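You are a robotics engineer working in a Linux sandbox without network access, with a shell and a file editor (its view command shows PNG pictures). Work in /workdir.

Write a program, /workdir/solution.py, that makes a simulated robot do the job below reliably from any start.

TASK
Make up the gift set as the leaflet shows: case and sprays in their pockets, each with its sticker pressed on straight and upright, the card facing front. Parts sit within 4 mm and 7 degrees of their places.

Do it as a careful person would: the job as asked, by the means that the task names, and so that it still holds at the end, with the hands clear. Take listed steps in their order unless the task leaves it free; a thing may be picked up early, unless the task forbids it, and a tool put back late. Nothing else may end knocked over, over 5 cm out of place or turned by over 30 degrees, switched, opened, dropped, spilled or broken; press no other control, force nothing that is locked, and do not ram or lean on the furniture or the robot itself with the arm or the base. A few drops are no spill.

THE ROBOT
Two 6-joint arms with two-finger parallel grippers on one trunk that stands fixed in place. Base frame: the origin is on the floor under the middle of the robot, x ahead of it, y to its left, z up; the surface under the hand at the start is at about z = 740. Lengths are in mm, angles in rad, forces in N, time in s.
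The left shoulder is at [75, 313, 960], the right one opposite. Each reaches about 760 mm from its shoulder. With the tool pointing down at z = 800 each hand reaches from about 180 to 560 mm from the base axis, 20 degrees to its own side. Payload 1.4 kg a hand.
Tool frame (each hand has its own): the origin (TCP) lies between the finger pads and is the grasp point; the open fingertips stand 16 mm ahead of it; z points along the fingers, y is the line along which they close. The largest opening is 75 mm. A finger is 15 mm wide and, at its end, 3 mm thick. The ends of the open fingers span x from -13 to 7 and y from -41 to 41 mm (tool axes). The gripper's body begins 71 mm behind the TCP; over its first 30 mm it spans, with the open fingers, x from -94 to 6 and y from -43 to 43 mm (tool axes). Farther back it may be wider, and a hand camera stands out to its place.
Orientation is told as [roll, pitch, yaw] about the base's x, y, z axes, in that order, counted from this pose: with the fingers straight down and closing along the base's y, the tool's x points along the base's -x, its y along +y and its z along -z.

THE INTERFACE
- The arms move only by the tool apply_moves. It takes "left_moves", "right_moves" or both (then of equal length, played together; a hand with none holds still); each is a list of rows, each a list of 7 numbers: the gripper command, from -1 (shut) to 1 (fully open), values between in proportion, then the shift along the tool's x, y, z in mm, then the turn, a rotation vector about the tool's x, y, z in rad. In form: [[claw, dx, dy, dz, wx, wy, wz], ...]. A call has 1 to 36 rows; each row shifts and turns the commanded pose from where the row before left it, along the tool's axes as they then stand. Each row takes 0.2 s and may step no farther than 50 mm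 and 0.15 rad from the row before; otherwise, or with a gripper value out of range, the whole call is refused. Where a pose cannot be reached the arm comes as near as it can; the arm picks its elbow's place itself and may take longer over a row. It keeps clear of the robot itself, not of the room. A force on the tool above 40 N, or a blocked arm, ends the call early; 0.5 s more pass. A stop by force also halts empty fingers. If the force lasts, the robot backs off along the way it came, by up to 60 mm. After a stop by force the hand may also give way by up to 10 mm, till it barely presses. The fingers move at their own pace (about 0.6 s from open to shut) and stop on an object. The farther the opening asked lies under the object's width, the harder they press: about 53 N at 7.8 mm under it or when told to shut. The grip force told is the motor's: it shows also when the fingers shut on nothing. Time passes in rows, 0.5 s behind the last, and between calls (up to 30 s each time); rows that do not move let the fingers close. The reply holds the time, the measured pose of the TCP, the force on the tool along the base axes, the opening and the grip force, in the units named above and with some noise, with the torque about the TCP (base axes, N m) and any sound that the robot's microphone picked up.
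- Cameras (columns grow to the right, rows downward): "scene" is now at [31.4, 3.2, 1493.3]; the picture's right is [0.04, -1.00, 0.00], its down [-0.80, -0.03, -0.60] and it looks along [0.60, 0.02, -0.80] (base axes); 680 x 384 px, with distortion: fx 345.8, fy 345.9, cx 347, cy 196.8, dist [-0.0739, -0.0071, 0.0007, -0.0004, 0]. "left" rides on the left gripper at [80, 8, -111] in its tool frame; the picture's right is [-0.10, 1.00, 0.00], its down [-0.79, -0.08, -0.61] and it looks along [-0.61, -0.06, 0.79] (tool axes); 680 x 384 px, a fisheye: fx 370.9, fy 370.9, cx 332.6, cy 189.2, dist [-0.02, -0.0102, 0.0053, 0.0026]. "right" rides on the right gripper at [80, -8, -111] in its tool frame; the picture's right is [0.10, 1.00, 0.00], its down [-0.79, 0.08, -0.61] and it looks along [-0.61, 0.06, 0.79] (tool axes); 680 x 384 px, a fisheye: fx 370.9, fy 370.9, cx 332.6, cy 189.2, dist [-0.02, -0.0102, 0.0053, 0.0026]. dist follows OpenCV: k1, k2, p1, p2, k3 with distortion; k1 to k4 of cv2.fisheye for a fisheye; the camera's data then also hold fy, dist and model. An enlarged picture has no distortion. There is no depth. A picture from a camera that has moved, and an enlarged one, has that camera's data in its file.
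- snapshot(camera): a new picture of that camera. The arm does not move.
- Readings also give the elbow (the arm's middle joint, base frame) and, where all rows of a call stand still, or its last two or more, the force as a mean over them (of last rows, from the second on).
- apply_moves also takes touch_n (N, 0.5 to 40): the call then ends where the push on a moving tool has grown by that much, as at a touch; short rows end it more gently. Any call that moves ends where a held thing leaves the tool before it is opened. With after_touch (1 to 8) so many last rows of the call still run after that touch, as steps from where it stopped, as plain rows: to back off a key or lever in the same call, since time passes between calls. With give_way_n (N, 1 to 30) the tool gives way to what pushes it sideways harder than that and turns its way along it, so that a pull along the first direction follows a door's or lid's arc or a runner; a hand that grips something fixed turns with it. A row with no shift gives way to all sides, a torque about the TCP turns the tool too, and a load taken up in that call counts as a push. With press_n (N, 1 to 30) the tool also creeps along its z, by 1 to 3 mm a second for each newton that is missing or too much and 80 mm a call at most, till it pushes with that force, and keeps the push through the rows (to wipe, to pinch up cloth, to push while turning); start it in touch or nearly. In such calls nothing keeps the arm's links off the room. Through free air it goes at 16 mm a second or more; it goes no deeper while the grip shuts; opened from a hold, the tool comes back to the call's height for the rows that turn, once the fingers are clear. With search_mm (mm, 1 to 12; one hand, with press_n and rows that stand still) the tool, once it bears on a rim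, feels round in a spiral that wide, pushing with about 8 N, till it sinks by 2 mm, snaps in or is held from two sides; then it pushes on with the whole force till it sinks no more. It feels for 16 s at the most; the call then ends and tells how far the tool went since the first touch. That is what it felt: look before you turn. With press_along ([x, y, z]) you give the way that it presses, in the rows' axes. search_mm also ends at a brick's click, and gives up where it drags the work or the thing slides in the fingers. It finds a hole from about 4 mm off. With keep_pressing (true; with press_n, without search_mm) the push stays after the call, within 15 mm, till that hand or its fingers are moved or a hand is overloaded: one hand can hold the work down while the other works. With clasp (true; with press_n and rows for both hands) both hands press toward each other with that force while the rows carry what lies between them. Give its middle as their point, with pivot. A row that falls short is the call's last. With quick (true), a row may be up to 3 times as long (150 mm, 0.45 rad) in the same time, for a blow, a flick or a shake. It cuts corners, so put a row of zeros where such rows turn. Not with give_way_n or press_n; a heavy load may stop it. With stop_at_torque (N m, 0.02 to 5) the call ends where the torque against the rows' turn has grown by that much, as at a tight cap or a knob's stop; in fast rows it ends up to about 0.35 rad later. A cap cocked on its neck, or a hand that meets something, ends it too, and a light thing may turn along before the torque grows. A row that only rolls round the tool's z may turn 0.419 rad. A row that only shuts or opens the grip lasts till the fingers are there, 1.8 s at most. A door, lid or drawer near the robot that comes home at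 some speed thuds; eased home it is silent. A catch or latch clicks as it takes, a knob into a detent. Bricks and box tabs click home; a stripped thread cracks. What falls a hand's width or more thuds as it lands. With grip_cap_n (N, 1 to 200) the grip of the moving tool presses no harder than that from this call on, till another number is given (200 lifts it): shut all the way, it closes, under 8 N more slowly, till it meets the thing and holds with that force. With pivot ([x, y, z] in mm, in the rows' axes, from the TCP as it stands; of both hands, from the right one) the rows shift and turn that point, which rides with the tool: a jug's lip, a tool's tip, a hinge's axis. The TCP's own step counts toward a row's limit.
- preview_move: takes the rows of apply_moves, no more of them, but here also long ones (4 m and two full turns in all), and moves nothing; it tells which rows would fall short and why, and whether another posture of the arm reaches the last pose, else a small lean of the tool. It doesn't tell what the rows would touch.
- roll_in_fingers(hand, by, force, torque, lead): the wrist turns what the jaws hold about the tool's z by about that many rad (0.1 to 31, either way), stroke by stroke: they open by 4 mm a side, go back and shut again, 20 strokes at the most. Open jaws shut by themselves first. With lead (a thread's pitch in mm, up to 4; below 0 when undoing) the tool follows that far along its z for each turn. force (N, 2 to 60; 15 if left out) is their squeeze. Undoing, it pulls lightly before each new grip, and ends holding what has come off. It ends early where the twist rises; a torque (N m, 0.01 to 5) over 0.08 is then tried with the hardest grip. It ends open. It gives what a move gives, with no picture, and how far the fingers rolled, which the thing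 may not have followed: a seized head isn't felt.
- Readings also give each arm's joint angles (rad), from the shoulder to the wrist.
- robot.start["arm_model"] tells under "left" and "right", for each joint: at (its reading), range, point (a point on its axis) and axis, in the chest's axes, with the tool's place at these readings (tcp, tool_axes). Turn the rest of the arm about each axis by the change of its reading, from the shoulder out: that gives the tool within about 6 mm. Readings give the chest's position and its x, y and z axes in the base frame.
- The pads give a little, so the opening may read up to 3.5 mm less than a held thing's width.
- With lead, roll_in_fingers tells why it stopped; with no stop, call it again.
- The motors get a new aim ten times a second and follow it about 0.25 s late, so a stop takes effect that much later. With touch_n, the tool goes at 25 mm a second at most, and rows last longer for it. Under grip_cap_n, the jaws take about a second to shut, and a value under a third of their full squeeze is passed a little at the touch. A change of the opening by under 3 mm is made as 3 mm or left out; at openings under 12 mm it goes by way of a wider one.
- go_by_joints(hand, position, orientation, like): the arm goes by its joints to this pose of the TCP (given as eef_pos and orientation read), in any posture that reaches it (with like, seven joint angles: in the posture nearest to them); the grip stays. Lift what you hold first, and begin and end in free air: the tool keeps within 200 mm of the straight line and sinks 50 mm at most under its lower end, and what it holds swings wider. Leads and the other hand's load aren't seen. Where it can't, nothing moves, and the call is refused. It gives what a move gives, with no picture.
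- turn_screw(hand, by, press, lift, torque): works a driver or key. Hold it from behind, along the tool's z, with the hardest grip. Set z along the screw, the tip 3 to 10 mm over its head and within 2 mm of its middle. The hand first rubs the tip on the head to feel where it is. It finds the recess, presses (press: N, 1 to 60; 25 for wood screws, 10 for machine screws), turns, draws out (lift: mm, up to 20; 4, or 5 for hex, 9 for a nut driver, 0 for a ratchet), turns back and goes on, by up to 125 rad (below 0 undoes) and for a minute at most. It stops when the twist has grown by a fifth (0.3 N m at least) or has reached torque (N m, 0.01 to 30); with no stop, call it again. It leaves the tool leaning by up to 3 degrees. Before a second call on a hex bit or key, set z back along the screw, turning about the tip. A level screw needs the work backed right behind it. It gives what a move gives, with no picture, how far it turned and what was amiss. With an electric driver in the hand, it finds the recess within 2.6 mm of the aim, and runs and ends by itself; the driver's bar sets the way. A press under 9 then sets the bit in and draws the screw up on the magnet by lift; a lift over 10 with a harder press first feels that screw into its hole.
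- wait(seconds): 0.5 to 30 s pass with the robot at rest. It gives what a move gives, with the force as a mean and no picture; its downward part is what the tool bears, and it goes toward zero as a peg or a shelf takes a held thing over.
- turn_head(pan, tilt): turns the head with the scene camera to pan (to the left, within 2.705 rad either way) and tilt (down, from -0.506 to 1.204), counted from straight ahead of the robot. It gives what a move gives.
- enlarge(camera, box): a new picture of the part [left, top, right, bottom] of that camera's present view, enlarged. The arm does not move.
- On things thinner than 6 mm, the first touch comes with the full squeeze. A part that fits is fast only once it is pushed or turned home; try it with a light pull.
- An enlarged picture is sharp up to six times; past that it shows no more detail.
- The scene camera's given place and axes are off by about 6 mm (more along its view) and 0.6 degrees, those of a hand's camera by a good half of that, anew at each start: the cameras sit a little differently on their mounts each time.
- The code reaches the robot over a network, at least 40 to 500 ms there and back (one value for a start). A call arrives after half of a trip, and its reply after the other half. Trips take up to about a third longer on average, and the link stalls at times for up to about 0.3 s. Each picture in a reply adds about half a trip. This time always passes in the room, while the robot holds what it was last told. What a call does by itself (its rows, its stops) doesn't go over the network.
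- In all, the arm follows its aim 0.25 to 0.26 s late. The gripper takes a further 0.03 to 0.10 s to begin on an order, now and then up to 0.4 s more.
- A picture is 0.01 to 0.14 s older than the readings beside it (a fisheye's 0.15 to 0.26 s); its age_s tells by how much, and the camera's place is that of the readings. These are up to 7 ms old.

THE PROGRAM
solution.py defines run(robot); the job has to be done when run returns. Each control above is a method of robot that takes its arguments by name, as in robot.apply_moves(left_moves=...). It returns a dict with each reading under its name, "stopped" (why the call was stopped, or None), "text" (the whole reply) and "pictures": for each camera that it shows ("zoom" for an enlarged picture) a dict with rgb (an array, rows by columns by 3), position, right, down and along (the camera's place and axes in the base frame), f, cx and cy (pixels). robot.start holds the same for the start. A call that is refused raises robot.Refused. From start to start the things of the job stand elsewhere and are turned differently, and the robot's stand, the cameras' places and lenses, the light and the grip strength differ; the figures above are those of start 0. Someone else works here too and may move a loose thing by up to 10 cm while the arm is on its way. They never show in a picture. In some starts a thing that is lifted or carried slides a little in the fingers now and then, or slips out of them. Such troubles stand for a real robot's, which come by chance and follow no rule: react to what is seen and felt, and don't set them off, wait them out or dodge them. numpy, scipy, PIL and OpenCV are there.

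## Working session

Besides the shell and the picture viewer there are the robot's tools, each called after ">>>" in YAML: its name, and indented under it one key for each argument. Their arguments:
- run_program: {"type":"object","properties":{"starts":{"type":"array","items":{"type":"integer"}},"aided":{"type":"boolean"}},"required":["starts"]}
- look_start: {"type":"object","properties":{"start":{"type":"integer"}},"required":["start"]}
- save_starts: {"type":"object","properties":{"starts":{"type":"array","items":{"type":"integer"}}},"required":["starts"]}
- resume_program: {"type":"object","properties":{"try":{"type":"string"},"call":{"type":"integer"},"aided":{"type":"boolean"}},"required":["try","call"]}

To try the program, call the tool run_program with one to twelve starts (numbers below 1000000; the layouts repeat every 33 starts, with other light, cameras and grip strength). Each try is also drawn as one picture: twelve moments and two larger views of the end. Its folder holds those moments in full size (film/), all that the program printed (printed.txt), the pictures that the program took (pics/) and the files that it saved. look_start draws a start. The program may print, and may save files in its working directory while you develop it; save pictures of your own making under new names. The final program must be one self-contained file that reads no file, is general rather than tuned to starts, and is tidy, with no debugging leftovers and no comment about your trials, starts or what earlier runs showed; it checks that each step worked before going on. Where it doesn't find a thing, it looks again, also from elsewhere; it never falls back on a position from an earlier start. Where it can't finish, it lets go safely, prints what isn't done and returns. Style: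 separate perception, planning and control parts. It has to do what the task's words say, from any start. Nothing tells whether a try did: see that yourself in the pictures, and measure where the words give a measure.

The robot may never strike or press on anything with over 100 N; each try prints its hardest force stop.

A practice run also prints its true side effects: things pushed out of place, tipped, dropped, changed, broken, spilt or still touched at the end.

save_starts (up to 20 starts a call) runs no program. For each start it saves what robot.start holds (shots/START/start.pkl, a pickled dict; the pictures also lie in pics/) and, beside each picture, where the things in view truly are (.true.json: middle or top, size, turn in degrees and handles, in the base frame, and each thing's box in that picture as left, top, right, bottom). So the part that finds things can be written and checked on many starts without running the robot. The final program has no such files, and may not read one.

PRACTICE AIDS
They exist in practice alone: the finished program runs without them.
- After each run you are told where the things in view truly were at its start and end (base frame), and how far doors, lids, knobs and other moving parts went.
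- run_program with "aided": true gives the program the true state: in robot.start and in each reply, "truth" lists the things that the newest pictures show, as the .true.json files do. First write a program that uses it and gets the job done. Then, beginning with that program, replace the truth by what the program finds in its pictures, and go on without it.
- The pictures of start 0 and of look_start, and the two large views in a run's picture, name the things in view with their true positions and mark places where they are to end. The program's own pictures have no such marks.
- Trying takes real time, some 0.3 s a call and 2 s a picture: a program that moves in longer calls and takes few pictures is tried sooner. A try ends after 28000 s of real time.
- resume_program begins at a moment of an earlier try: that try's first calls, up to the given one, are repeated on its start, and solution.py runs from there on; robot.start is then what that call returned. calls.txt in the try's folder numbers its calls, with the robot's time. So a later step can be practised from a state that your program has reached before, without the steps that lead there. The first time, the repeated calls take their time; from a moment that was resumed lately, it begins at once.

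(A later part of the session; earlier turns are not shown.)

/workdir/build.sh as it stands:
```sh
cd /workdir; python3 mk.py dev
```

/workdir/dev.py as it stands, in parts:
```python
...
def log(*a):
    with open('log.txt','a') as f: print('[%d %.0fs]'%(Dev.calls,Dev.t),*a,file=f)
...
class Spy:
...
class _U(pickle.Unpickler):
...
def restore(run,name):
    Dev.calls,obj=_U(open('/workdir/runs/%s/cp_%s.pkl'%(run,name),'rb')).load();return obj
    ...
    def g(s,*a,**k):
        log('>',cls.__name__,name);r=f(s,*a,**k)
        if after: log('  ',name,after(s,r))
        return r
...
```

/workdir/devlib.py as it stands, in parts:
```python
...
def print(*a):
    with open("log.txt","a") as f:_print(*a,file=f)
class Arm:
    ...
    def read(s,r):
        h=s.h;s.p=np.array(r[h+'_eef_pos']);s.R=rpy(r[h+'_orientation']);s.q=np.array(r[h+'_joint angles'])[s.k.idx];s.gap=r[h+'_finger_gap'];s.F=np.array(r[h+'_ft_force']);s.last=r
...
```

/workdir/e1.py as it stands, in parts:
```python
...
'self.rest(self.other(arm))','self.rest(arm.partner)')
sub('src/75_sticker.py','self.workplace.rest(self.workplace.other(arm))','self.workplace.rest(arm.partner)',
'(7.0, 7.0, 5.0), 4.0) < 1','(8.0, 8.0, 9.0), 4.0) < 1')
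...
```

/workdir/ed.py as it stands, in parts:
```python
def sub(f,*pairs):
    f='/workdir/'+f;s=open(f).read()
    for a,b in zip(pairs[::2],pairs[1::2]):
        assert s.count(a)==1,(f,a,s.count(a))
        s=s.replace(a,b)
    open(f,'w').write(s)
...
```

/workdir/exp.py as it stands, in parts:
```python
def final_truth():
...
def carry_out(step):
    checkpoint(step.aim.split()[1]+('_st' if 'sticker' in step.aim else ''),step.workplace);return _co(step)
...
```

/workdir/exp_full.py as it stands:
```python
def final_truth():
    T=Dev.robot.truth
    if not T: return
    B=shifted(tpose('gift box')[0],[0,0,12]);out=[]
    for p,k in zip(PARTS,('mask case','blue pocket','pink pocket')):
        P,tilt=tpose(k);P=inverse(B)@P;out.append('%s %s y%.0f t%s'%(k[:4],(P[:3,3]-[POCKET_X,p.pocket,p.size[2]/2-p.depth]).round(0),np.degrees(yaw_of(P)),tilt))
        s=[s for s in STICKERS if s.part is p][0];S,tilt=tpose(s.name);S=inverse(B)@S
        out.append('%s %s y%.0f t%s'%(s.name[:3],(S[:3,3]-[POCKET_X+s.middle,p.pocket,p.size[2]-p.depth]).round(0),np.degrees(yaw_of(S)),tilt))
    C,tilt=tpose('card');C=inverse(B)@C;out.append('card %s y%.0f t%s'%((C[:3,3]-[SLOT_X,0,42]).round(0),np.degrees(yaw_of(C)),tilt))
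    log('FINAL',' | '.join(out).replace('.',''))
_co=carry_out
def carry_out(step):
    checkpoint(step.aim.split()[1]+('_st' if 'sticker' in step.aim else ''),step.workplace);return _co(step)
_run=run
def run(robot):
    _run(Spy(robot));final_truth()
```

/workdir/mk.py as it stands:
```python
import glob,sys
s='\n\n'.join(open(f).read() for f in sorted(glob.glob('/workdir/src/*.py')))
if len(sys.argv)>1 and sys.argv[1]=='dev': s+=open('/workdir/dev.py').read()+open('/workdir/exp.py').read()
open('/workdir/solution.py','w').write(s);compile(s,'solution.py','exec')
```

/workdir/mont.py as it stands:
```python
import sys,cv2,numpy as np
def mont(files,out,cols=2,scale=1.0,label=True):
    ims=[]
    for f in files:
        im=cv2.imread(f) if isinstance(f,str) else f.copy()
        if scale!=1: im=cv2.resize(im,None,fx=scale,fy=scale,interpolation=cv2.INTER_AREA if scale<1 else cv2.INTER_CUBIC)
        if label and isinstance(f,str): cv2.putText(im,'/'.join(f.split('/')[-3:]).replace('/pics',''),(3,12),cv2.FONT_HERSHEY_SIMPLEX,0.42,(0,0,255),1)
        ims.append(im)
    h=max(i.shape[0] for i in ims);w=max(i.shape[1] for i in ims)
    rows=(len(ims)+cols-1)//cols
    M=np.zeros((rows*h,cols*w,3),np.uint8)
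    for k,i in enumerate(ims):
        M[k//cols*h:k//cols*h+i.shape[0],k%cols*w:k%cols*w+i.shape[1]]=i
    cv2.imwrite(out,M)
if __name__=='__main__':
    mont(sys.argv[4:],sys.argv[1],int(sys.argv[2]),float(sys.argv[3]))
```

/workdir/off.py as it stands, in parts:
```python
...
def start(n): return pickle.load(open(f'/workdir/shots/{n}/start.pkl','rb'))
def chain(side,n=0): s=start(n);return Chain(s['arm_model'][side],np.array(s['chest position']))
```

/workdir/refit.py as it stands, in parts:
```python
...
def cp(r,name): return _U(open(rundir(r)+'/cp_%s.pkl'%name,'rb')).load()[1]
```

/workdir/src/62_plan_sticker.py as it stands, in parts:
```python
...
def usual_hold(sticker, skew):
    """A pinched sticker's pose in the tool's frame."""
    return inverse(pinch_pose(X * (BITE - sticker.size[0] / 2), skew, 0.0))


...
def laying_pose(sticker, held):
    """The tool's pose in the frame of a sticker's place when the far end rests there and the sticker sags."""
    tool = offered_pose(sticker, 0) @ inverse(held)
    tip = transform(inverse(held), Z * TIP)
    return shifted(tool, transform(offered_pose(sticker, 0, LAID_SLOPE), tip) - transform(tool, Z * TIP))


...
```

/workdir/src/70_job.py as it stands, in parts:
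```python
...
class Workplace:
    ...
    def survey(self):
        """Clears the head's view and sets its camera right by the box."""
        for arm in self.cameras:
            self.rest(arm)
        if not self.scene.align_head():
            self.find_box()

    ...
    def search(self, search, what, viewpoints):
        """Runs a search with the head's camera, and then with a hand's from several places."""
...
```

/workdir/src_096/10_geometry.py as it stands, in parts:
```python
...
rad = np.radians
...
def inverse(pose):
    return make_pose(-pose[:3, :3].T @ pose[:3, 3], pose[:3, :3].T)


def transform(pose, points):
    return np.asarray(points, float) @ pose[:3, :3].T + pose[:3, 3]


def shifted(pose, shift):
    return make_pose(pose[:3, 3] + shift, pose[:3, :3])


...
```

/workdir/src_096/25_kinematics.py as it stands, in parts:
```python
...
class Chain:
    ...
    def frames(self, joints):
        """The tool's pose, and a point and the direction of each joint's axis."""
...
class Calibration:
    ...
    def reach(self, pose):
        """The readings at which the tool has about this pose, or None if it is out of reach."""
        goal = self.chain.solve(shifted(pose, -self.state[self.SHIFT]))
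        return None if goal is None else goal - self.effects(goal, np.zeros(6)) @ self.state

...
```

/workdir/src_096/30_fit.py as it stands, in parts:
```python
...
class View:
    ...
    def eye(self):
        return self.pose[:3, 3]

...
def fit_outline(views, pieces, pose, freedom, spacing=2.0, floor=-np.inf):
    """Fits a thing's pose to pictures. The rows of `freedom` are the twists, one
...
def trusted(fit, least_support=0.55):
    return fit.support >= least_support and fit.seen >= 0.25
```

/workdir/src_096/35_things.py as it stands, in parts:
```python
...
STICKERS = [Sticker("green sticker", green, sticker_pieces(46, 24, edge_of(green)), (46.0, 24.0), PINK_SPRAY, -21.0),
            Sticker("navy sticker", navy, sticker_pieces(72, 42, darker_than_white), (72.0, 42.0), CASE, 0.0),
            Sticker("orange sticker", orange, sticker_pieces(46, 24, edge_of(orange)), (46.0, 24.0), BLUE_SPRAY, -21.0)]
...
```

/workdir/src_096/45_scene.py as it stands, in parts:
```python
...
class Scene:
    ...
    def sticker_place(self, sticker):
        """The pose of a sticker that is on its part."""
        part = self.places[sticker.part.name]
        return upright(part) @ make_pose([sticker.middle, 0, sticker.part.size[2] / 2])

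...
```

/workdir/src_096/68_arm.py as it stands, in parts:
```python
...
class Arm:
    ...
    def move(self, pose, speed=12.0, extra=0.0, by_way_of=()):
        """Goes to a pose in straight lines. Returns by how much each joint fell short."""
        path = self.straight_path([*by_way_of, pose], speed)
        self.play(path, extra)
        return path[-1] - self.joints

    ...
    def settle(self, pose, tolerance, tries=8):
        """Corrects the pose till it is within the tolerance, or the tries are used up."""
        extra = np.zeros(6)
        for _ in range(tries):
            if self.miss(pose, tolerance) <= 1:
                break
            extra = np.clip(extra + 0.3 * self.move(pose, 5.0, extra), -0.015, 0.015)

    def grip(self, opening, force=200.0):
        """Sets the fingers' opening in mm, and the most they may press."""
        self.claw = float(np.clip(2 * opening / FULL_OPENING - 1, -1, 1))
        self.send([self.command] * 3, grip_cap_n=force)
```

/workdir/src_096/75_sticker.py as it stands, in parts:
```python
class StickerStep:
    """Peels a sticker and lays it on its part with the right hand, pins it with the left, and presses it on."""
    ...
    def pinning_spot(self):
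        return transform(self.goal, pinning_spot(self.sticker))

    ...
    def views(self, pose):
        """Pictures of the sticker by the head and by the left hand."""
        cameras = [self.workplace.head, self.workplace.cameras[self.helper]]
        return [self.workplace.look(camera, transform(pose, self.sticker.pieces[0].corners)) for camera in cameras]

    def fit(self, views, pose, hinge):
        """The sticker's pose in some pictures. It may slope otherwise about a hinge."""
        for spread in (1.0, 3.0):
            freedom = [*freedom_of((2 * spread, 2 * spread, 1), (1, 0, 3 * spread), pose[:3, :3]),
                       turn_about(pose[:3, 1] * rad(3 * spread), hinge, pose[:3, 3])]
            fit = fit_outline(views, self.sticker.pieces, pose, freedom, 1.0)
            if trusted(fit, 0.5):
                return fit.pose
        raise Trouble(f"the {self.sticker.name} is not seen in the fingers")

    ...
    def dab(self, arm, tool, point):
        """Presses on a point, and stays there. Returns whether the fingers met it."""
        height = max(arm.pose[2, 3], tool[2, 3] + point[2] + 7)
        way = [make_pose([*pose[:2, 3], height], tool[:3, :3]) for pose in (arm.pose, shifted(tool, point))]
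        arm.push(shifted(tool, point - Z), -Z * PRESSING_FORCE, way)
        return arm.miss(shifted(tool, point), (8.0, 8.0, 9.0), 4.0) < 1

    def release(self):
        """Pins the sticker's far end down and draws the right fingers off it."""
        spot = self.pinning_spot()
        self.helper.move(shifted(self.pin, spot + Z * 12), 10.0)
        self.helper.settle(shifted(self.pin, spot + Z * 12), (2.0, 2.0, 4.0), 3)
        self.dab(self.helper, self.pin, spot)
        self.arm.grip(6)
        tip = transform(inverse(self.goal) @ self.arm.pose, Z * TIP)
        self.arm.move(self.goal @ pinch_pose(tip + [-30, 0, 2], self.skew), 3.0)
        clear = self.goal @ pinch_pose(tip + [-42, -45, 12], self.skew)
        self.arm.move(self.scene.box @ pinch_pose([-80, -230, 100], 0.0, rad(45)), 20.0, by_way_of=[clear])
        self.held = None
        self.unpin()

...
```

```bash
cd /workdir && cat > exp_resume.py <<'E'

def run(robot):
    robot=Spy(robot)
    t=robot.start['time_s'];run='100_start20164' if abs(t-732)<10 else '100_start20169'
    W=restore(run,'orange_st')
    s=StickerStep(W,STICKERS[2]);print(carry_out(s));W.survey();final_truth()
E
cat exp_full.py exp_resume.py > exp.py; sh build.sh; sed -n '392p' runs/100_start20164/calls.txt | cut -c1-150; sed -n '399p' runs/100_start20169/calls.txt | cut -c1-150
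```

```text
392 732.6 s enlarge
399 657.7 s enlarge
```

>>> resume_program:
  try: "100_start20164"
  call: 392
  aided: true

```text
start 20164: the program ran to its end; ended at 826 s after 69 calls; force stops 0; side effects: none; picture: runs/101_start20164/film.png
truly, at the start (base frame, mm): yellow mask case middle [490.0, 142.0, 759.0], turned -88.0 degrees; pink pocket spray middle [479.0, 334.0, 765.0], turned 9.0 degrees; blue pocket spray middle [496.0, 219.0, 765.0], turned -86.0 degrees; navy sticker middle [556.0, -310.0, 814.0], turned -90.0 degrees; green sticker middle [543.0, -370.0, 814.0], turned -90.0 degrees; orange sticker middle [543.0, -250.0, 814.0], turned -90.0 degrees; yellow greeting card middle [627.0, 240.0, 811.0], turned -90.0 degrees; pen pot middle [-15.0, 580.0, 799.0], turned 180.0 degrees; sticker peel block middle [572.0, -310.0, 781.0], turned -90.0 degrees
truly, at the end (base frame, mm): yellow mask case middle [488.0, -97.0, 774.0], turned -90.0 degrees; pink pocket spray middle [489.0, -24.0, 777.0], turned -90.0 degrees; blue pocket spray middle [488.0, -187.0, 777.0], turned -90.0 degrees; navy sticker middle [488.0, -97.0, 785.0], turned -90.0 degrees; green sticker middle [468.0, -15.0, 794.0], turned -91.0 degrees; orange sticker middle [470.0, -179.0, 797.0], turned -91.0 degrees; yellow greeting card middle [629.0, 188.0, 811.0], turned -90.0 degrees; pen pot middle [-15.0, 580.0, 799.0], turned 180.0 degrees; sticker peel block middle [574.0, -362.0, 781.0], turned -90.0 degrees; gift box middle [501.0, -98.0, 760.0], turned -90.0 degrees
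Gave up on 'the orange sticker on the blue spray': the orange sticker is not seen in the fingers.
False
```

>>> resume_program:
  try: "100_start20169"
  call: 399
  aided: true

```text
start 20169: the program ran to its end; ended at 794 s after 76 calls; force stops 0; side effects: gift sticker orange is still touched; picture: runs/102_start20169/film.png
truly, at the start (base frame, mm): yellow mask case middle [490.0, 142.0, 759.0], turned -88.0 degrees; pink pocket spray middle [499.0, 297.0, 765.0], turned -95.0 degrees; blue pocket spray middle [496.0, 219.0, 765.0], turned -86.0 degrees; navy sticker middle [556.0, -310.0, 814.0], turned -90.0 degrees; green sticker middle [543.0, -370.0, 814.0], turned -90.0 degrees; orange sticker middle [543.0, -250.0, 814.0], turned -90.0 degrees; yellow greeting card middle [628.0, 240.0, 811.0], turned -90.0 degrees; pen pot middle [-15.0, 580.0, 799.0], turned 180.0 degrees; sticker peel block middle [572.0, -310.0, 781.0], turned -90.0 degrees; marker pen middle [-70.0, 710.0, 759.0], turned -172.0 degrees
truly, at the end (base frame, mm): yellow mask case middle [488.0, -84.0, 774.0], turned -90.0 degrees; pink pocket spray middle [488.0, -9.0, 777.0], turned -90.0 degrees; blue pocket spray middle [487.0, -172.0, 777.0], turned -90.0 degrees; navy sticker middle [488.0, -83.0, 785.0], turned -90.0 degrees; green sticker middle [466.0, 0.0, 794.0], turned -90.0 degrees; orange sticker middle [258.0, -428.0, 876.0], turned 179.0 degrees; yellow greeting card middle [628.0, 203.0, 811.0], turned -90.0 degrees; pen pot middle [-15.0, 580.0, 799.0], turned 180.0 degrees; sticker peel block middle [574.0, -347.0, 781.0], turned -90.0 degrees; gift box middle [500.0, -83.0, 760.0], turned -90.0 degrees
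Gave up on 'the orange sticker on the blue spray': the orange sticker is not straight on the blue spray.
False
```

```bash
cd /workdir && grep -v "CHECKP" runs/101_*/log.txt | sed 's/  */ /g' | cut -c1-210 | tail -32; echo; grep -v "CHECKP" runs/102_*/log.txt | sed 's/  */ /g' | cut -c1-210 | tail -40; cat runs/102_*/dabs.txt | head -3
```

```text
[439 794s] > StickerStep misalignment
[441 794s] > StickerStep fit
[441 794s] fit 16 fit v [22, 23] sup 0.43 seen 0.78 d [-1. -2.1 -1.8] [-0.8 -7.4 -0.6]deg -> [ 475.5 -172.3 796.7] rpy[-0.7 3.6 -0.9]
[441 794s] fit 17 fit v [22, 23] sup 0.44 seen 0.77 d [-1.2 -3.2 -2.5] [-0.9 -7.6 -0.2]deg -> [ 475.3 -173.4 796. ] rpy[-0.9 3.4 -0.6]
[441 794s] TROUBLE the orange sticker is not seen in the fingers
[442 797s] TEXT ['stops so far: 1']
[442 797s] > StickerStep line_up
[443 798s] TEXT ['stops so far: 1']
[445 798s] > StickerStep fit
[445 798s] fit 18 fit v [24, 25] sup 0.65 seen 0.79 d [-1.3 -0.5 0.1] [-0.2 0.6 -0.1]deg -> [ 475.7 -169.8 814.5] rpy[-0.2 20.8 -0.1]
[445 798s] fit TRUE [-31. -81. 41.] yaw 0 tilt 21 | believed [-32.4 -81.1 42.5] rpy[-0.2 20.8 0.3] part TRUE [-13. -81.5 5. ] yaw 0 tilt 0 goal [-32.1 -81.5 22.1] rpy[0. 0. 0.1]
[446 800s] TEXT ['stops so far: 1']
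[448 800s] > StickerStep fit
[448 800s] fit 19 fit v [26, 27] sup 0.51 seen 0.80 d [ 1.3 -0.8 -1. ] [-0.4 -0. 0.4]deg -> [ 479.3 -171.2 805.5] rpy[-0.6 19.9 -0.3]
[448 800s] fit TRUE [-29. -82. 33.] yaw 0 tilt 20 | believed [-28.8 -82.5 33.5] rpy[-0.6 19.9 0. ] part TRUE [-13. -81.5 5. ] yaw 0 tilt 0 goal [-32.1 -81.5 22.1] rpy[0. 0. 0.1]
[449 803s] TEXT ['stops so far: 1']
[450 804s] TEXT ['stops so far: 1']
[450 804s] > StickerStep misalignment
[452 804s] > StickerStep fit
[452 804s] fit 20 fit v [28, 29] sup 0.45 seen 0.78 d [-0.2 -0.3 -0.2] [ 0. -8.7 -0.1]deg -> [ 476.3 -170.5 798.2] rpy[ 0.1 2.3 -0.4]
[452 804s] fit 21 fit v [28, 29] sup 0.45 seen 0.78 d [-0.2 -0.4 -0.3] [ 0. -8.9 0.1]deg -> [ 476.3 -170.6 798.2] rpy[ 0.1 2.1 -0.1]
[452 804s] TROUBLE the orange sticker is not seen in the fingers
[453 807s] TEXT ['stops so far: 1']
[454 808s] TEXT ['stops so far: 1']
[455 810s] TEXT ['stops so far: 1']
[456 816s] TEXT ['stops so far: 1']
[457 818s] TEXT ['stops so far: 1']
[458 819s] TEXT ['stops so far: 1']
[459 824s] TEXT ['stops so far: 1']
[460 826s] TEXT ['stops so far: 1']
[461 826s] fit 22 align_head v [30] sup 0.99 seen 1.00 d [-0.3 0.1 0. ] [ 0. -0. -0.]deg -> [508.4 -88.8 772. ] rpy[ 0. -0. -0.4]
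[461 826s] FINAL mask [-1 1 0] y0 t0 | nav [-1 1 0] y0 t0 | blue [-1 0 0] y0 t0 | ora [2 1 3] y-1 t5 | pink [ 0 -0 0] y0 t0 | gre [0 1 0] y-1 t0 | card [ 65 286 -3] y0 t4

[415 684s] fit 7 fit_landmark v [8] sup 0.90 seen 0.34 d [ 0.1 -0.1 0.4] [ 0.1 -0.1 0.1]deg -> [488.7 -80. 772.4] rpy[ 0.1 -0.1 0.5]
[418 693s] fit 8 fit_landmark v [9] sup 0.95 seen 0.33 d [-1.4 -1.8 0. ] [-0.5 -0.3 -0.1]deg -> [487.3 -81.6 772. ] rpy[-0.5 -0.3 0.4]
[420 693s] > StickerStep fit
[420 693s] fit 9 fit v [10, 11] sup 0.88 seen 0.74 d [ 1.1 0.8 -0.3] [-0.4 0.8 -0.4]deg -> [ 457.8 -162.9 828.3] rpy[-1. 21.5 -0. ]
[420 693s] fit TRUE [-31. -83. 55.] yaw 0 tilt 21 | believed [-31.5 -82.8 56.3] rpy[-1. 21.5 -0.5] part TRUE [-11. -82.5 5. ] yaw 0 tilt 0 goal [-32. -82.4 22.1] rpy[ 0. 0. -0.1]
[420 693s] > StickerStep line_up
[423 695s] > StickerStep fit
[423 695s] fit 10 fit v [12, 13] sup 0.86 seen 0.76 d [0.7 0.5 0.7] [ 0.1 -0.5 0.2]deg -> [ 459.2 -162. 815. ] rpy[-0.2 19.7 0.6]
[423 695s] fit TRUE [-30. -82. 41.] yaw 0 tilt 20 | believed [-30.1 -81.8 43. ] rpy[-0.2 19.7 0.1] part TRUE [-11. -82.5 5. ] yaw 0 tilt 0 goal [-32. -82.4 22.1] rpy[ 0. 0. -0.1]
[426 697s] > StickerStep fit
[426 697s] fit 11 fit v [14, 15] sup 0.79 seen 0.77 d [0.4 0.3 0. ] [-0.1 0.4 -0.2]deg -> [ 459. -162.3 806. ] rpy[-0.3 20.4 0.1]
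[426 697s] fit TRUE [-30. -82. 32.] yaw 0 tilt 20 | believed [-30.3 -82.2 34. ] rpy[-0.3 20.4 -0.3] part TRUE [-11. -82.5 5. ] yaw 0 tilt 0 goal [-32. -82.4 22.1] rpy[ 0. 0. -0.1]
[431 703s] > StickerStep misalignment
[433 703s] > StickerStep fit
[433 703s] fit 12 fit v [16, 17] sup 0.73 seen 0.78 d [2. 0.2 1.1] [-0.1 4.2 -0.1]deg -> [ 459.7 -162.3 799.6] rpy[-0.1 15.2 0.2]
[433 703s] fit TRUE [-30. -82. 28.] yaw 0 tilt 15 | believed [-29.6 -82.2 27.6] rpy[-0.1 15.2 -0.3] part TRUE [-11. -82.5 5. ] yaw 0 tilt 1 goal [-32. -82.4 22.1] rpy[ 0. 0. -0.1]
[433 703s] fit 13 refit_seated v [16] sup 0.55 seen 0.34 d [-0.1 -0.4 0. ] [-0. 0. 0.1]deg -> [ 478.2 -162.8 777.1] rpy[ 0.1 -0.2 0.5]
[433 703s] misalignment [2. 0.2 0. ] [-0. 0. -0.1]deg
[437 708s] > StickerStep misalignment
[439 708s] > StickerStep fit
[439 708s] fit 14 fit v [18, 19] sup 0.74 seen 0.78 d [ 0.5 -0. 0.6] [0.2 2.5 0.1]deg -> [ 458.2 -162.6 799.1] rpy[ 0.2 13.5 0.5]
[439 708s] fit TRUE [-32. -82. 28.] yaw 0 tilt 14 | believed [-31.1 -82.5 27.1] rpy[ 0.2 13.5 0. ] part TRUE [-13. -82.5 5. ] yaw 0 tilt 1 goal [-32. -82.4 22.1] rpy[ 0. 0. -0.1]
[439 708s] fit 15 refit_seated v [18] sup 0.57 seen 0.36 d [-1.2 -0.5 0. ] [ 0. 0. -0.]deg -> [ 477.1 -162.9 777.1] rpy[ 0.1 -0.2 0.3]
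[439 708s] misalignment [1.7 0.4 0. ] [0. 0. 0.1]deg
[440 710s] > StickerStep misalignment
[442 710s] > StickerStep fit
[442 710s] fit 16 fit v [20, 21] sup 0.64 seen 0.76 d [-1.1 0.5 -0.2] [ 0.3 -7.5 -0.2]deg -> [ 455.4 -162.5 798.3] rpy[0.3 3.5 0.2]
[442 710s] fit TRUE [-34. -82. 27.] yaw 0 tilt 1 | believed [-33.9 -82.4 26.3] rpy[ 0.3 3.5 -0.3] part TRUE [-13. -82.5 7. ] yaw 0 tilt 2 goal [-33.2 -82.9 22.1] rpy[ 0. 0. -0.1]
[442 710s] fit 17 refit_seated v [20] sup 0.51 seen 0.35 d [-0. -0.3 0. ] [-0. 0. -0.2]deg -> [ 477.1 -163.2 777.1] rpy[ 0.1 -0.2 0.1]
[442 710s] misalignment [-1.1 0.5 -0. ] [ 0. -0. -0.2]deg
[442 710s] > StickerStep release
[448 725s] > StickerStep press
[453 739s] fit 18 fit_landmark v [22] sup 0.98 seen 0.79 d [-0.9 0. -0.5] [ 0.1 -0.2 0.4]deg -> [487.7 -79.8 771.5] rpy[ 0.1 -0.2 0.8]
[472 792s] fit 19 align_head v [23] sup 0.99 seen 1.00 d [-0.4 -0. 0. ] [-0. 0. -0.]deg -> [488.2 -79.9 772. ] rpy[-0. 0. 0.4]
[473 792s] fit 20 confirm_seated v [24] sup 0.94 seen 0.65 d [-0.7 0.2 0.1] [ 0. -0.2 -0.1]deg -> [ 476.6 -161.7 777.1] rpy[ 0. -0.2 0.3]
[474 792s] fit 21 fit_laid_sticker v [25] sup 0.00 seen 1.00 d [0. 0. 0.] [0. 0. 0.]deg -> [ 455.6 -161.9 794.1] rpy[0. 0. 0.3]
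[474 792s] fit 22 fit_laid_sticker v [25] sup 0.00 seen 1.00 d [0. 0. 0.] [0. 0. 0.]deg -> [ 455.6 -161.9 794.1] rpy[0. 0. 0.3]
[474 792s] LAID orange sticker off False TRUE off [-208. -263.5 82. ] yaw -91 tilt 91
[475 792s] fit 23 align_head v [26] sup 0.99 seen 1.00 d [-0. 0. 0.] [-0. 0. -0.]deg -> [488.6 -79.9 772. ] rpy[-0. 0. 0.5]
[475 792s] FINAL mask [ 0 -1 0] y0 t0 | nav [0 0 0] y0 t0 | blue [-1 0 0] y0 t0 | ora [-209 -263 82] y-91 t91 | pink [ 0 -0 0] y0 t0 | gre [-1 1 0] y0 t0 | card [ 65 286 -3] y0 t4
444 oran l True [ 4.5  2.9 -1.1] [ 0.7 -1.2  1.2]deg F [-3.1  2.6 10.5] j [ 0.71  1.19  0.81  0.62  0.97 -1.39]
456 oran r True [ 0.9 -1.1  0.4] [ 0.3 -0.3  0. ]deg F [ 0.4  0.8 10.3] j [ 0.39  0.85  1.29  0.97  1.57 -1.16]
457 oran r True [ 0.7 -2.1 -1. ] [ 0.3 -0.1 -0.5]deg F [-0.1  1.3 11.5] j [ 0.41  0.86  1.29  0.97  1.57 -1.14]
```

```bash
cd /workdir && tail -22 runs/102_*/moves.txt | head -17 | sed 's/  */ /g' | cut -c1-170; echo; sed 's/  */ /g' runs/101_*/moves.txt | cut -c1-170 | sed -n 6,24p; python3 mont.py m.png 4 0.47 runs/101_*/v0{24,25,28,29}.png runs/102_*/v0{18,19,20,21}.png
```

```text
407 r peel to [ 485.2 -284.1 823.1] len 31.9 err [-0.4 0.2 -1.5] [-0.2 0.3 0.1]deg F [-1.5 -0.4 4.2] gap 20.1
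409 r peel to [ 499.2 -284.1 821.1] len 13.9 err [ 0.7 -0.6 -0.7] [ 0. -0. -0.1]deg F [-2.7 -0.3 1.6] gap 20.1
411 r peel to [ 507.2 -284.1 821.1] len 7.2 err [ 0.3 -0.1 -1.4] [ 0.1 -0. -0.1]deg F [-3.1 0.2 3.7] gap 20.1
413 r peel to [ 525.9 -283.7 877.2] len 58.1 err [ 1.6 -0.9 1.1] [ 0. -0. -0.]deg F [-0.1 0.5 -3.1] gap 0.0
421 r line_up to [ 433.2 -163.7 822.7] len 15.0 err [-0.1 0.1 0.4] [-0.2 0.2 0.1]deg F [-1.2 -0.6 2.3] gap 0.0
424 r line_up to [ 432.6 -164.1 814.2] len 8.9 err [-0.1 -0.1 -0. ] [-0.2 -0. 0.1]deg F [-1.6 0.3 5.3] gap 0.0
427 r line_up to [ 430.9 -164.5 804.7] len 9.6 err [-0.3 1.9 -0.6] [ 0.1 -0.1 0.2]deg F [-1.1 -1.4 2.5] gap 0.0
428 r settle to [ 430.9 -164.5 804.7] len 2.0 err [-0.8 1.4 -0.1] [0. 0.2 0.4]deg F [ 1.6 1.5 -3. ] gap 0.0
429 r settle to [ 430.9 -164.5 804.7] len 1.6 err [ 0.2 1.1 -0.9] [ 0.3 -0.2 0.2]deg F [-2. 0.6 4.4] gap 0.0
430 r settle to [ 430.9 -164.5 804.7] len 1.4 err [ 0.4 1. -0.6] [ 0.3 -0.3 0.1]deg F [ 0.9 1.6 -7.9] gap 0.0
431 r settle to [ 430.9 -164.5 804.7] len 1.2 err [0.5 1.1 2.9] [ 0.4 -0.3 0.2]deg F [ 0.8 1.7 -3.7] gap 0.0
434 r settle to [ 429.4 -163.7 804.7] len 3.5 err [-0.6 1.3 -1. ] [-0.1 0. 0.1]deg F [1.3 0.4 3.9] gap 0.0
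435 r settle to [ 429.4 -163.7 804.7] len 1.7 err [-0.3 0.2 1.3] [ 0.3 -0.2 0.2]deg F [-0.2 1.8 -0.4] gap 0.0
436 r settle to [ 429.4 -163.7 804.7] len 1.4 err [0.9 0.7 0.1] [ 0.1 -0.1 0. ]deg F [-1.2 -1.4 3.8] gap 0.0
437 r settle to [ 429.4 -163.7 804.7] len 1.1 err [0.8 0.6 2.6] [ 0. -0. 0.]deg F [2.1 1.3 0.1] gap 0.0
440 r settle to [ 428.4 -163.5 804.7] len 3.2 err [-0.1 0.3 -0.3] [ 0.2 -0.3 0.1]deg F [ 1.8 -0.2 3.7] gap 0.0
443 l release to [ 471.4 -155.1 820.9] len 73.0 err [0.1 0.7 2.2] [0.2 0.1 0.1]deg F [-8.1 7.3 0.3] gap 0.0

407 r settle to [ 524.7 -294. 821.1] len 1.9 err [ 0.5 0.4 -0.3] [0.1 0.1 0.1]deg F [1. 0.4 0.7] gap 19.8
409 r peel to [ 543.3 -293.8 877.2] len 57.5 err [1.6 5.2 1.4] [ 0.2 -0.2 1. ]deg F [ 0.1 -1.6 -3.3] gap 0.0
418 r line_up to [ 451.3 -169.9 823.5] len 15.7 err [ 1.2 0.2 -0.6] [-0. 0.1 -0.1]deg F [-0.6 -0.2 4.6] gap 0.0
421 r line_up to [ 450.4 -170. 815.2] len 8.0 err [-0.4 0.8 -1.7] [-0.1 0.1 0.3]deg F [0.1 0.3 2.7] gap 0.0
424 r line_up to [ 448.7 -170.2 806.3] len 7.4 err [ 0.9 1.5 -0.8] [-0. 0. 0.2]deg F [ 0.3 -1. 2.4] gap 0.0
425 r settle to [ 448.7 -170.2 806.3] len 1.9 err [-0.2 0.5 0.9] [ 0. -0.1 0.2]deg F [ 0.6 -0.1 -7. ] gap 0.0
428 r lift to [ 448.5 -169.7 822.2] len 15.0 err [-0.2 -0.2 0.6] [ 0.2 -0.2 -0. ]deg F [ 0.8 1. -4.4] gap 0.0
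429 r line_up to [ 450.2 -170.2 823.7] len 2.2 err [0.9 0.2 2. ] [ 0.4 -0.3 0. ]deg F [-1.9 0.6 -1.8] gap 0.0
432 r line_up to [ 452.3 -170.7 813.5] len 12.3 err [ 0.7 -0.4 -0.4] [ 0.1 0.1 -0.2]deg F [-3.4 -1. 1. ] gap 0.0
435 r line_up to [ 448.1 -170.5 804.6] len 9.9 err [-1. -3.1 -0.3] [-0.2 0. -0.6]deg F [ 1.5 -0.9 2.2] gap 0.0
436 r settle to [ 448.1 -170.5 804.6] len 3.2 err [ 0.3 0. -1.4] [-0.1 0.3 0. ]deg F [ 0.5 -0.6 0.7] gap 0.0
437 r settle to [ 448.1 -170.5 804.6] len 1.5 err [-2.1 -0.9 0.7] [-0.1 -0.2 -0.2]deg F [ 2.4 0.9 -3.1] gap 0.0
438 r settle to [ 448.1 -170.5 804.6] len 2.3 err [-0.4 -0.6 -1.3] [-0.4 0.4 -0.2]deg F [-2.7 0.2 -0.7] gap 0.0
439 r settle to [ 448.1 -170.5 804.6] len 1.5 err [-0.5 -0.7 -0.9] [-0.3 0.3 -0.2]deg F [1.9 1.7 0.9] gap 0.0
442 r lift to [ 447.6 -171.2 818.6] len 15.0 err [-1. -0.7 -0.7] [-0.1 0.1 0. ]deg F [ 1.4 0. -4.9] gap 0.0
443 r line_up to [ 449.3 -170.5 822.1] len 5.2 err [-0.4 0.7 0.6] [0. 0.2 0.3]deg F [-0.7 -1.1 1.3] gap 0.0
446 r line_up to [ 450.6 -170.1 813.8] len 9.1 err [ 0.6 -0.1 0.6] [-0.1 -0.1 -0.2]deg F [-0.5 0.5 3.5] gap 0.0
449 r line_up to [ 447.9 -169.3 805.2] len 9.7 err [ 1.6 -0.4 0.6] [-0.1 -0.4 -0.2]deg F [ 0.6 -1. 4.3] gap 0.0
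450 r settle to [ 447.9 -169.3 805.2] len 1.7 err [0.3 0. 0.5] [-0.1 0. 0.1]deg F [ 2.8 -0.9 -4.3] gap 0.0
```

View /workdir/m.png

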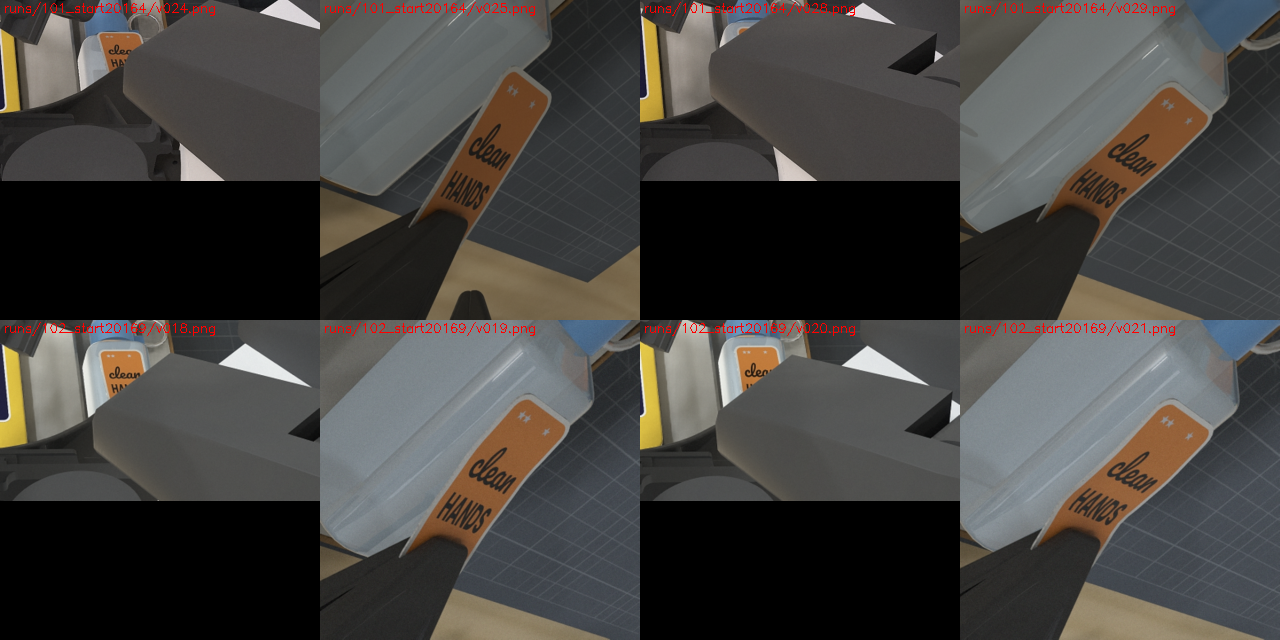

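```bash
cd /workdir && ls runs/101_start20164/film | tr '\n' ' '; cat > t44.py <<'E'
from refit import *
W=cp('100_start20164','orange_st');sc=W.scene;eye=W.head.pose[:3,3];print(eye)
st=STICKERS[2]
for s in (0,-50,-87,-102):
    goal=shifted(sc.sticker_place(st),Y*(s+102))
    for sk in (0,8,16,-8):
        lay=goal@laying_pose(st,usual_hold(st,rad(sk)));j=W.right.calibration.reach(lay)
        if j is None: print(s,sk,'X');continue
        pose,pts,ax=W.right.chain.frames(j);g=goal[:3,3]
        pr=[(eye+(p-eye)*(g[2]-eye[2])/(p[2]-eye[2])-g)[:2].round() for p in pts[2:]]
        print(s,sk,j.round(2).tolist(),[p.round().tolist() for p in pts[2:]],'proj',[p.tolist() for p in pr])
E
python3 t44.py
```

```text
00_0s.png 01_36s.png 02_59s.png 03_94s.png 04_137s.png 05_171s.png 06_257s.png 07_326s.png 08_469s.png 09_653s.png 10_725s.png 11_826s.png [  32.1    2.  1484.1]
0 0 [0.91, 0.8, 2.3, -1.06, 2.42, -1.19] [[189.0, -134.0, 1143.0], [232.0, -78.0, 901.0], [283.0, -12.0, 903.0], [306.0, -26.0, 857.0]] proj [[-126.0, -206.0], [-207.0, -25.0], [-145.0, 53.0], [-142.0, 39.0]]
0 8 [0.87, 0.8, 2.4, -1.24, 2.25, -1.26] [[194.0, -141.0, 1145.0], [225.0, -105.0, 897.0], [278.0, -41.0, 906.0], [302.0, -47.0, 859.0]] proj [[-113.0, -220.0], [-217.0, -56.0], [-150.0, 18.0], [-145.0, 15.0]]
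0 16 [0.81, 0.8, 2.49, -1.39, 2.07, -1.31] [[204.0, -148.0, 1144.0], [221.0, -130.0, 893.0], [277.0, -70.0, 907.0], [301.0, -69.0, 859.0]] proj [[-95.0, -234.0], [-223.0, -84.0], [-150.0, -16.0], [-146.0, -9.0]]
0 -8 [0.94, 0.82, 2.17, -0.84, 2.57, -1.09] [[187.0, -128.0, 1139.0], [243.0, -51.0, 906.0], [292.0, 17.0, 898.0], [313.0, -6.0, 854.0]] proj [[-134.0, -189.0], [-192.0, 7.0], [-137.0, 87.0], [-136.0, 62.0]]
-50 0 [0.81, 0.78, 2.46, -1.25, 2.33, -1.26] [[202.0, -151.0, 1148.0], [227.0, -125.0, 898.0], [285.0, -65.0, 903.0], [307.0, -77.0, 857.0]] proj [[-94.0, -194.0], [-214.0, -30.0], [-143.0, 40.0], [-141.0, 34.0]]
-50 8 [0.75, 0.79, 2.55, -1.41, 2.15, -1.32] [[211.0, -158.0, 1146.0], [219.0, -150.0, 894.0], [280.0, -93.0, 906.0], [303.0, -98.0, 859.0]] proj [[-78.0, -208.0], [-224.0, -58.0], [-148.0, 6.0], [-144.0, 10.0]]
-50 16 [0.68, 0.8, 2.62, -1.55, 1.94, -1.36] [[223.0, -167.0, 1143.0], [215.0, -174.0, 891.0], [279.0, -122.0, 907.0], [302.0, -120.0, 859.0]] proj [[-57.0, -223.0], [-231.0, -85.0], [-149.0, -28.0], [-145.0, -14.0]]
-50 -8 [0.85, 0.79, 2.35, -1.05, 2.49, -1.18] [[198.0, -145.0, 1146.0], [238.0, -99.0, 901.0], [293.0, -37.0, 899.0], [314.0, -56.0, 854.0]] proj [[-106.0, -180.0], [-200.0, -0.0], [-135.0, 74.0], [-135.0, 56.0]]
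-87 0 [0.72, 0.78, 2.56, -1.39, 2.24, -1.31] [[215.0, -165.0, 1147.0], [222.0, -159.0, 895.0], [285.0, -104.0, 904.0], [308.0, -114.0, 857.0]] proj [[-67.0, -185.0], [-220.0, -32.0], [-142.0, 31.0], [-140.0, 29.0]]
-87 8 [0.65, 0.8, 2.64, -1.54, 2.05, -1.36] [[226.0, -174.0, 1145.0], [215.0, -182.0, 893.0], [281.0, -132.0, 906.0], [304.0, -135.0, 859.0]] proj [[-49.0, -200.0], [-230.0, -58.0], [-147.0, -4.0], [-143.0, 6.0]]
-87 16 X
-87 -8 [0.76, 0.78, 2.47, -1.21, 2.42, -1.24] [[209.0, -158.0, 1148.0], [233.0, -134.0, 898.0], [294.0, -76.0, 900.0], [314.0, -93.0, 854.0]] proj [[-81.0, -171.0], [-206.0, -3.0], [-134.0, 64.0], [-134.0, 52.0]]
-102 0 [0.67, 0.79, 2.6, -1.44, 2.21, -1.33] [[222.0, -171.0, 1147.0], [221.0, -172.0, 894.0], [286.0, -120.0, 904.0], [308.0, -129.0, 857.0]] proj [[-56.0, -182.0], [-223.0, -32.0], [-142.0, 27.0], [-140.0, 28.0]]
-102 8 [0.6, 0.8, 2.68, -1.59, 2.0, -1.38] [[233.0, -181.0, 1143.0], [213.0, -195.0, 892.0], [281.0, -148.0, 906.0], [304.0, -150.0, 858.0]] proj [[-36.0, -199.0], [-233.0, -58.0], [-146.0, -7.0], [-143.0, 4.0]]
-102 16 X
-102 -8 [0.73, 0.78, 2.51, -1.27, 2.39, -1.27] [[214.0, -164.0, 1148.0], [231.0, -148.0, 897.0], [294.0, -92.0, 900.0], [315.0, -109.0, 854.0]] proj [[-70.0, -168.0], [-209.0, -4.0], [-134.0, 60.0], [-134.0, 51.0]]
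```

View /workdir/runs/101_start20164/film.png

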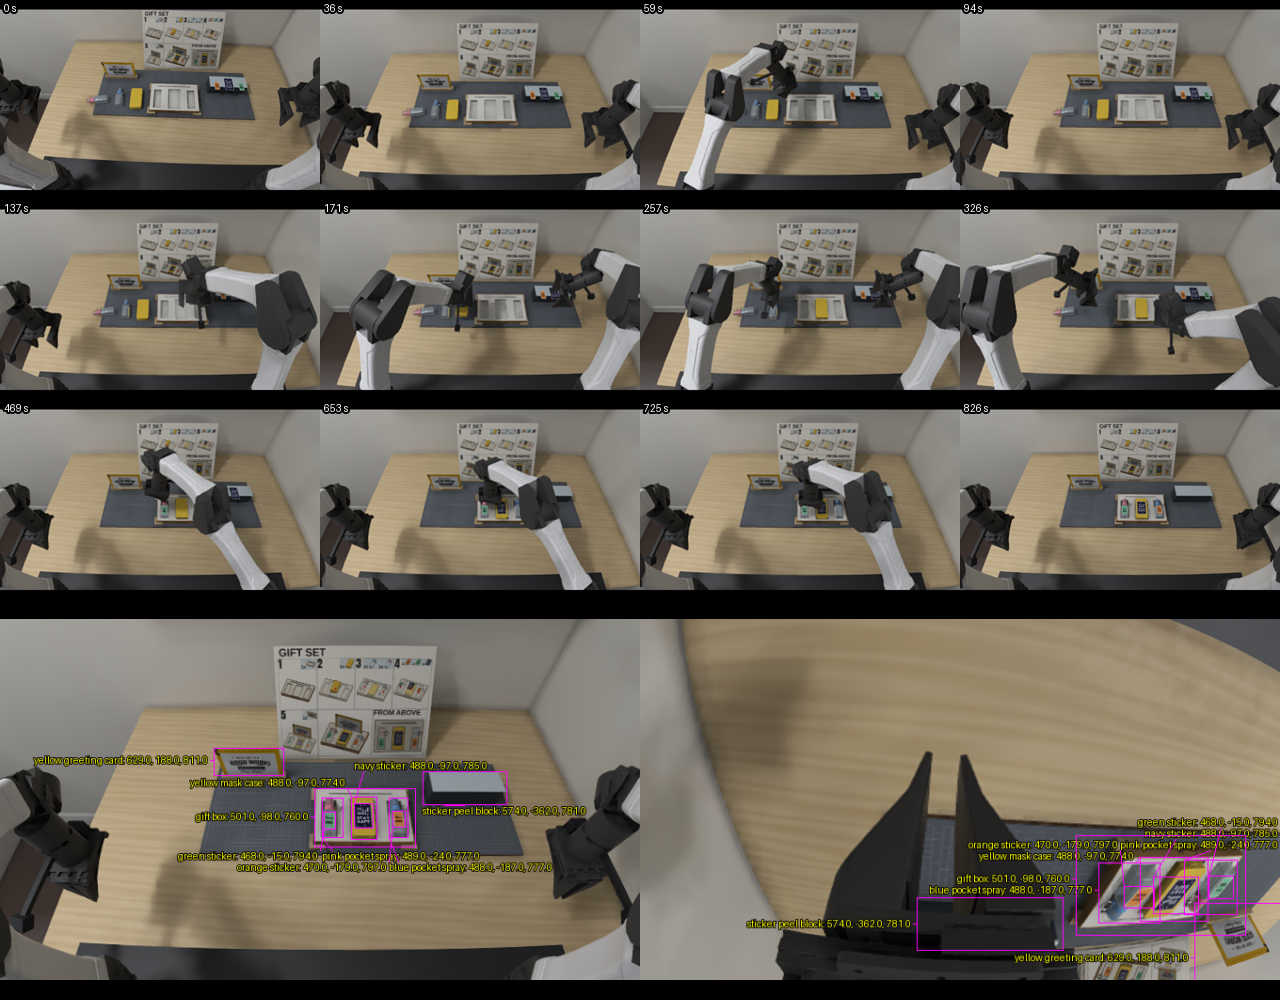

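```bash
cd /workdir && for r in runs/091_* runs/100_* runs/101_* runs/102_*; do echo -n "${r#runs/}: "; python3 - $r <<'E'
import re,sys
L=open(sys.argv[1]+'/log.txt').read().split('\n');o=[];on=False;sup=''
for i,l in enumerate(L):
    if 'CHECKPOINT' in l and '_st' in l: o.append('|'+l.split('CHECKPOINT ')[1][:3])
    if '> StickerStep misalignment' in l: on=True
    m=re.search(r'fit \d+ fit v .* sup ([\d.]+) .*rpy\[ *\S+ +(\S+)',l)
    if m and on: o.append('%d(%d)'%(round(float(m.group(2))),100*float(m.group(1))));on=False
print(' '.join(o))
E
done; grep -h "oran l" runs/091_*/dabs.txt runs/100_*/dabs.txt | awk '!s[int($1/1000) FILENAME $0]++' | sed 's/  */ /g' | cut -c1-120 | head -40 | awk 'NR<=16'
```

```text
091_start10007: |gre 11(98) |nav 6(85) 8(84) |ora 9(94) 5(84)
091_start10012: |gre 9(90) 11(89) |nav 11(91) |ora 8(94) 10(96) 14(89) 12(95) 10(96)
091_start10047: |gre 9(95) |nav 6(82) |ora 10(92)
091_start10050: |gre 5(91) 2(91) 8(91) |nav 10(84) 6(81) 11(79) |ora 13(91) 14(88) 10(94) 12(90) 10(94) 10(94) 12(90) 8(88)
091_start7341: |gre 10(97) |nav 7(74) |ora 8(94) 9(93)
091_start9909: |gre 8(93) 8(92) |nav 9(84) |ora 10(95)
091_start9914: |gre 8(94) |nav 8(78) |ora 14(87)
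091_start9944: |gre 8(95) |nav 9(84) |ora 12(95)
091_start9966: |gre 9(93) |nav 8(83) |ora 10(92)
091_start9980: |gre 10(91) 11(96) |nav 11(93) 10(75) 8(84) |ora 10(94)
091_start9983: |gre 8(96) 11(96) 10(96) |nav 11(90) |ora 9(93) 10(94)
091_start9985: |gre 8(94) |nav 9(90) |ora 8(95) 6(90)
100_start20164: |gre 9(90) |nav 7(80) |ora
100_start20168: |gre 8(95) 7(95) |nav 12(72) 11(78) |ora 8(79)
100_start20169: |gre 10(91) |nav 10(79) 7(71) 10(79) 5(65) 11(69) |ora
100_start20179: |gre 12(97) 11(96) |nav 10(76) 8(80) 9(72) |ora 8(72)
101_start20164: |ora 11(41) 4(43) 2(45)
102_start20169: |ora 15(73) 14(74) 4(64)
343 oran l True [-1.3 -1.4 -0.3] [ 0.2 -0.1 0.1]deg F [-3.8 1.8 11.3] j [ 0.7 1.06 0.91 0.73 1.3 -0.51]
368 oran l True [-0.7 0.1 0.3] [ 0. -0. 0.1]deg F [-0.2 0.2 11.1] j [ 0.71 1.06 0.91 0.74 1.33 -0.5 ]
330 oran l True [-0.5 1.6 1.3] [ 0.4 -0.1 0.2]deg F [-3.9 3.2 10.9] j [ 0.64 1.12 0.85 0.8 1.22 -0.61]
402 oran l True [-1. -0. 0.7] [ 0. 0.1 -0. ]deg F [-1.2 -0.4 11.8] j [ 0.7 1.11 0.82 0.8 1.31 -0.59]
334 oran l True [-0.5 0.8 -0. ] [-0. -0.1 -0.3]deg F [-4.6 2.1 10.4] j [ 0.63 1.12 0.84 0.79 1.21 -0.61]
327 oran l True [0.9 1.1 0.8] [ 0.4 -0.4 0.2]deg F [-0.6 0.4 10.7] j [ 0.67 1.09 0.86 0.8 1.27 -0.54]
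337 oran l True [-0.5 0. -0.7] [-0. -0. -0.2]deg F [ 2. -1.3 10.9] j [ 0.64 1.08 0.84 0.95 1.28 -0.89]
352 oran l True [-0.5 -1.4 1.1] [-0. -0.1 -0. ]deg F [-0.9 1.9 10.5] j [ 0.71 1.06 0.92 0.77 1.29 -0.94]
390 oran l True [-0.2 0.2 0.1] [ 0.2 -0.3 0. ]deg F [-4.8 2.5 10.5] j [ 0.69 1.08 0.88 0.8 1.29 -0.94]
352 oran l True [-0.2 1.1 -0.1] [ 0.5 -0. 0.3]deg F [ 1.5 -1.1 11. ] j [ 0.64 1.09 0.83 0.97 1.29 -0.88]
365 oran l True [-0. 0.4 0.8] [ 0.1 -0.3 0.2]deg F [ 3.4 -2.5 11.7] j [ 0.68 1.09 0.87 0.78 1.27 -0.48]
327 oran l True [-0. -0.2 0.4] [ 0. -0. -0.]deg F [ 2.8 -1.6 11.7] j [ 0.64 1.08 0.85 0.92 1.35 -0.68]
447 oran l True [-0.2 -1. -0.3] [-0.4 -0.4 0.1]deg F [ 6.4 -4.9 10.7] j [ 0.76 1.14 0.86 0.46 1.21 -0.45]
451 oran l True [-0.6 -1.9 -0.4] [-0.1 -0.3 0.2]deg F [ 4.4 -3.5 11.9] j [ 0.77 1.16 0.81 0.5 1.21 -0.39]
```

```bash
cd /workdir && python3 - <<'E'
from ed import sub
sub('src/75_sticker.py','''        """The sticker's pose in some pictures. It may slope otherwise about a hinge."""
        for spread in (1.0, 3.0):
''','''        """The sticker's pose in some pictures, or in the hand's alone if an arm hides it from the head.
        It may slope otherwise about a hinge."""
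        for shown, spread in product([views, views[1:]], (1.0, 3.0)):
''','''            fit = fit_outline(views, self.sticker.pieces, pose, freedom, 1.0)
            if trusted(fit, 0.5):
                return fit.pose
''','''            fit = fit_outline(shown, self.sticker.pieces, pose, freedom, 1.0)
            if trusted(fit, 0.5):
                return fit.pose
''','''    def release(self):
        """Pins the sticker's far end down and draws the right fingers off it."""
        spot = self.pinning_spot()
        self.helper.move(shifted(self.pin, spot + Z * 12), 10.0)
        self.helper.settle(shifted(self.pin, spot + Z * 12), (2.0, 2.0, 4.0), 3)
        self.dab(self.helper, self.pin, spot)
        self.arm.grip(6)
''','''    def pin_down(self):
        """Presses on the sticker's far end, and aims anew if the fingers come down beside the spot."""
        spot = aim = self.pinning_spot()
        for _ in range(4):
            self.helper.move(shifted(self.pin, aim + Z * 12), 10.0)
            self.helper.settle(shifted(self.pin, aim + Z * 12), (2.0, 2.0, 4.0), 3)
            self.dab(self.helper, self.pin, aim)
            off = (transform(self.helper.pose @ inverse(self.pin), np.zeros(3)) - spot) * [1, 1, 0]
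            if -6 < off[0] < 3 and abs(off[1]) < 6:
                return
            aim = aim - 0.8 * off

    def release(self):
        """Pins the sticker down and draws the right fingers off it."""
        self.pin_down()
        self.arm.grip(6)
''')
E
cat exp_full.py exp_resume.py > exp.py; sh build.sh; grep -h " l " runs/09[15]_*/dabs.txt runs/085_*/dabs.txt | python3 -c "
import sys,re,numpy as np
last={};o=[]
for l in sys.stdin:
    w=l.split();v=[float(x) for x in re.search(r'\[(.*?)\]',l).group(1).split()];c=int(w[0])
    if abs(c-last.get('c',-99))>25 or w[1]!=last.get('n'): o.append(v)
    last.update(c=c,n=w[1])
o=np.array(o);print(len(o),o.mean(0),o.std(0),o.min(0),o.max(0))"
```

```text
84 [-0.22738095  0.21190476  0.07857143] [0.84632978 1.00016722 0.5833139 ] [-2.6 -1.8 -1.2] [1.9 3.1 1.3]
```

>>> resume_program:
  try: "100_start20164"
  call: 392
  aided: true

```text
start 20164: the program ran to its end; ended at 868 s after 72 calls; force stops 0; side effects: none; picture: runs/103_start20164/film.png
truly, at the start (base frame, mm): yellow mask case middle [490.0, 142.0, 759.0], turned -88.0 degrees; pink pocket spray middle [479.0, 334.0, 765.0], turned 9.0 degrees; blue pocket spray middle [496.0, 219.0, 765.0], turned -86.0 degrees; navy sticker middle [556.0, -310.0, 814.0], turned -90.0 degrees; green sticker middle [543.0, -370.0, 814.0], turned -90.0 degrees; orange sticker middle [543.0, -250.0, 814.0], turned -90.0 degrees; yellow greeting card middle [627.0, 240.0, 811.0], turned -90.0 degrees; pen pot middle [-15.0, 580.0, 799.0], turned 180.0 degrees; sticker peel block middle [572.0, -310.0, 781.0], turned -90.0 degrees
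truly, at the end (base frame, mm): yellow mask case middle [488.0, -98.0, 774.0], turned -90.0 degrees; pink pocket spray middle [488.0, -24.0, 777.0], turned -90.0 degrees; blue pocket spray middle [488.0, -187.0, 777.0], turned -90.0 degrees; navy sticker middle [488.0, -98.0, 785.0], turned -90.0 degrees; green sticker middle [468.0, -15.0, 794.0], turned -91.0 degrees; orange sticker middle [469.0, -178.0, 794.0], turned -93.0 degrees; yellow greeting card middle [629.0, 188.0, 811.0], turned -90.0 degrees; sticker peel block middle [574.0, -362.0, 781.0], turned -90.0 degrees; gift box middle [501.0, -98.0, 760.0], turned -90.0 degrees
True
```

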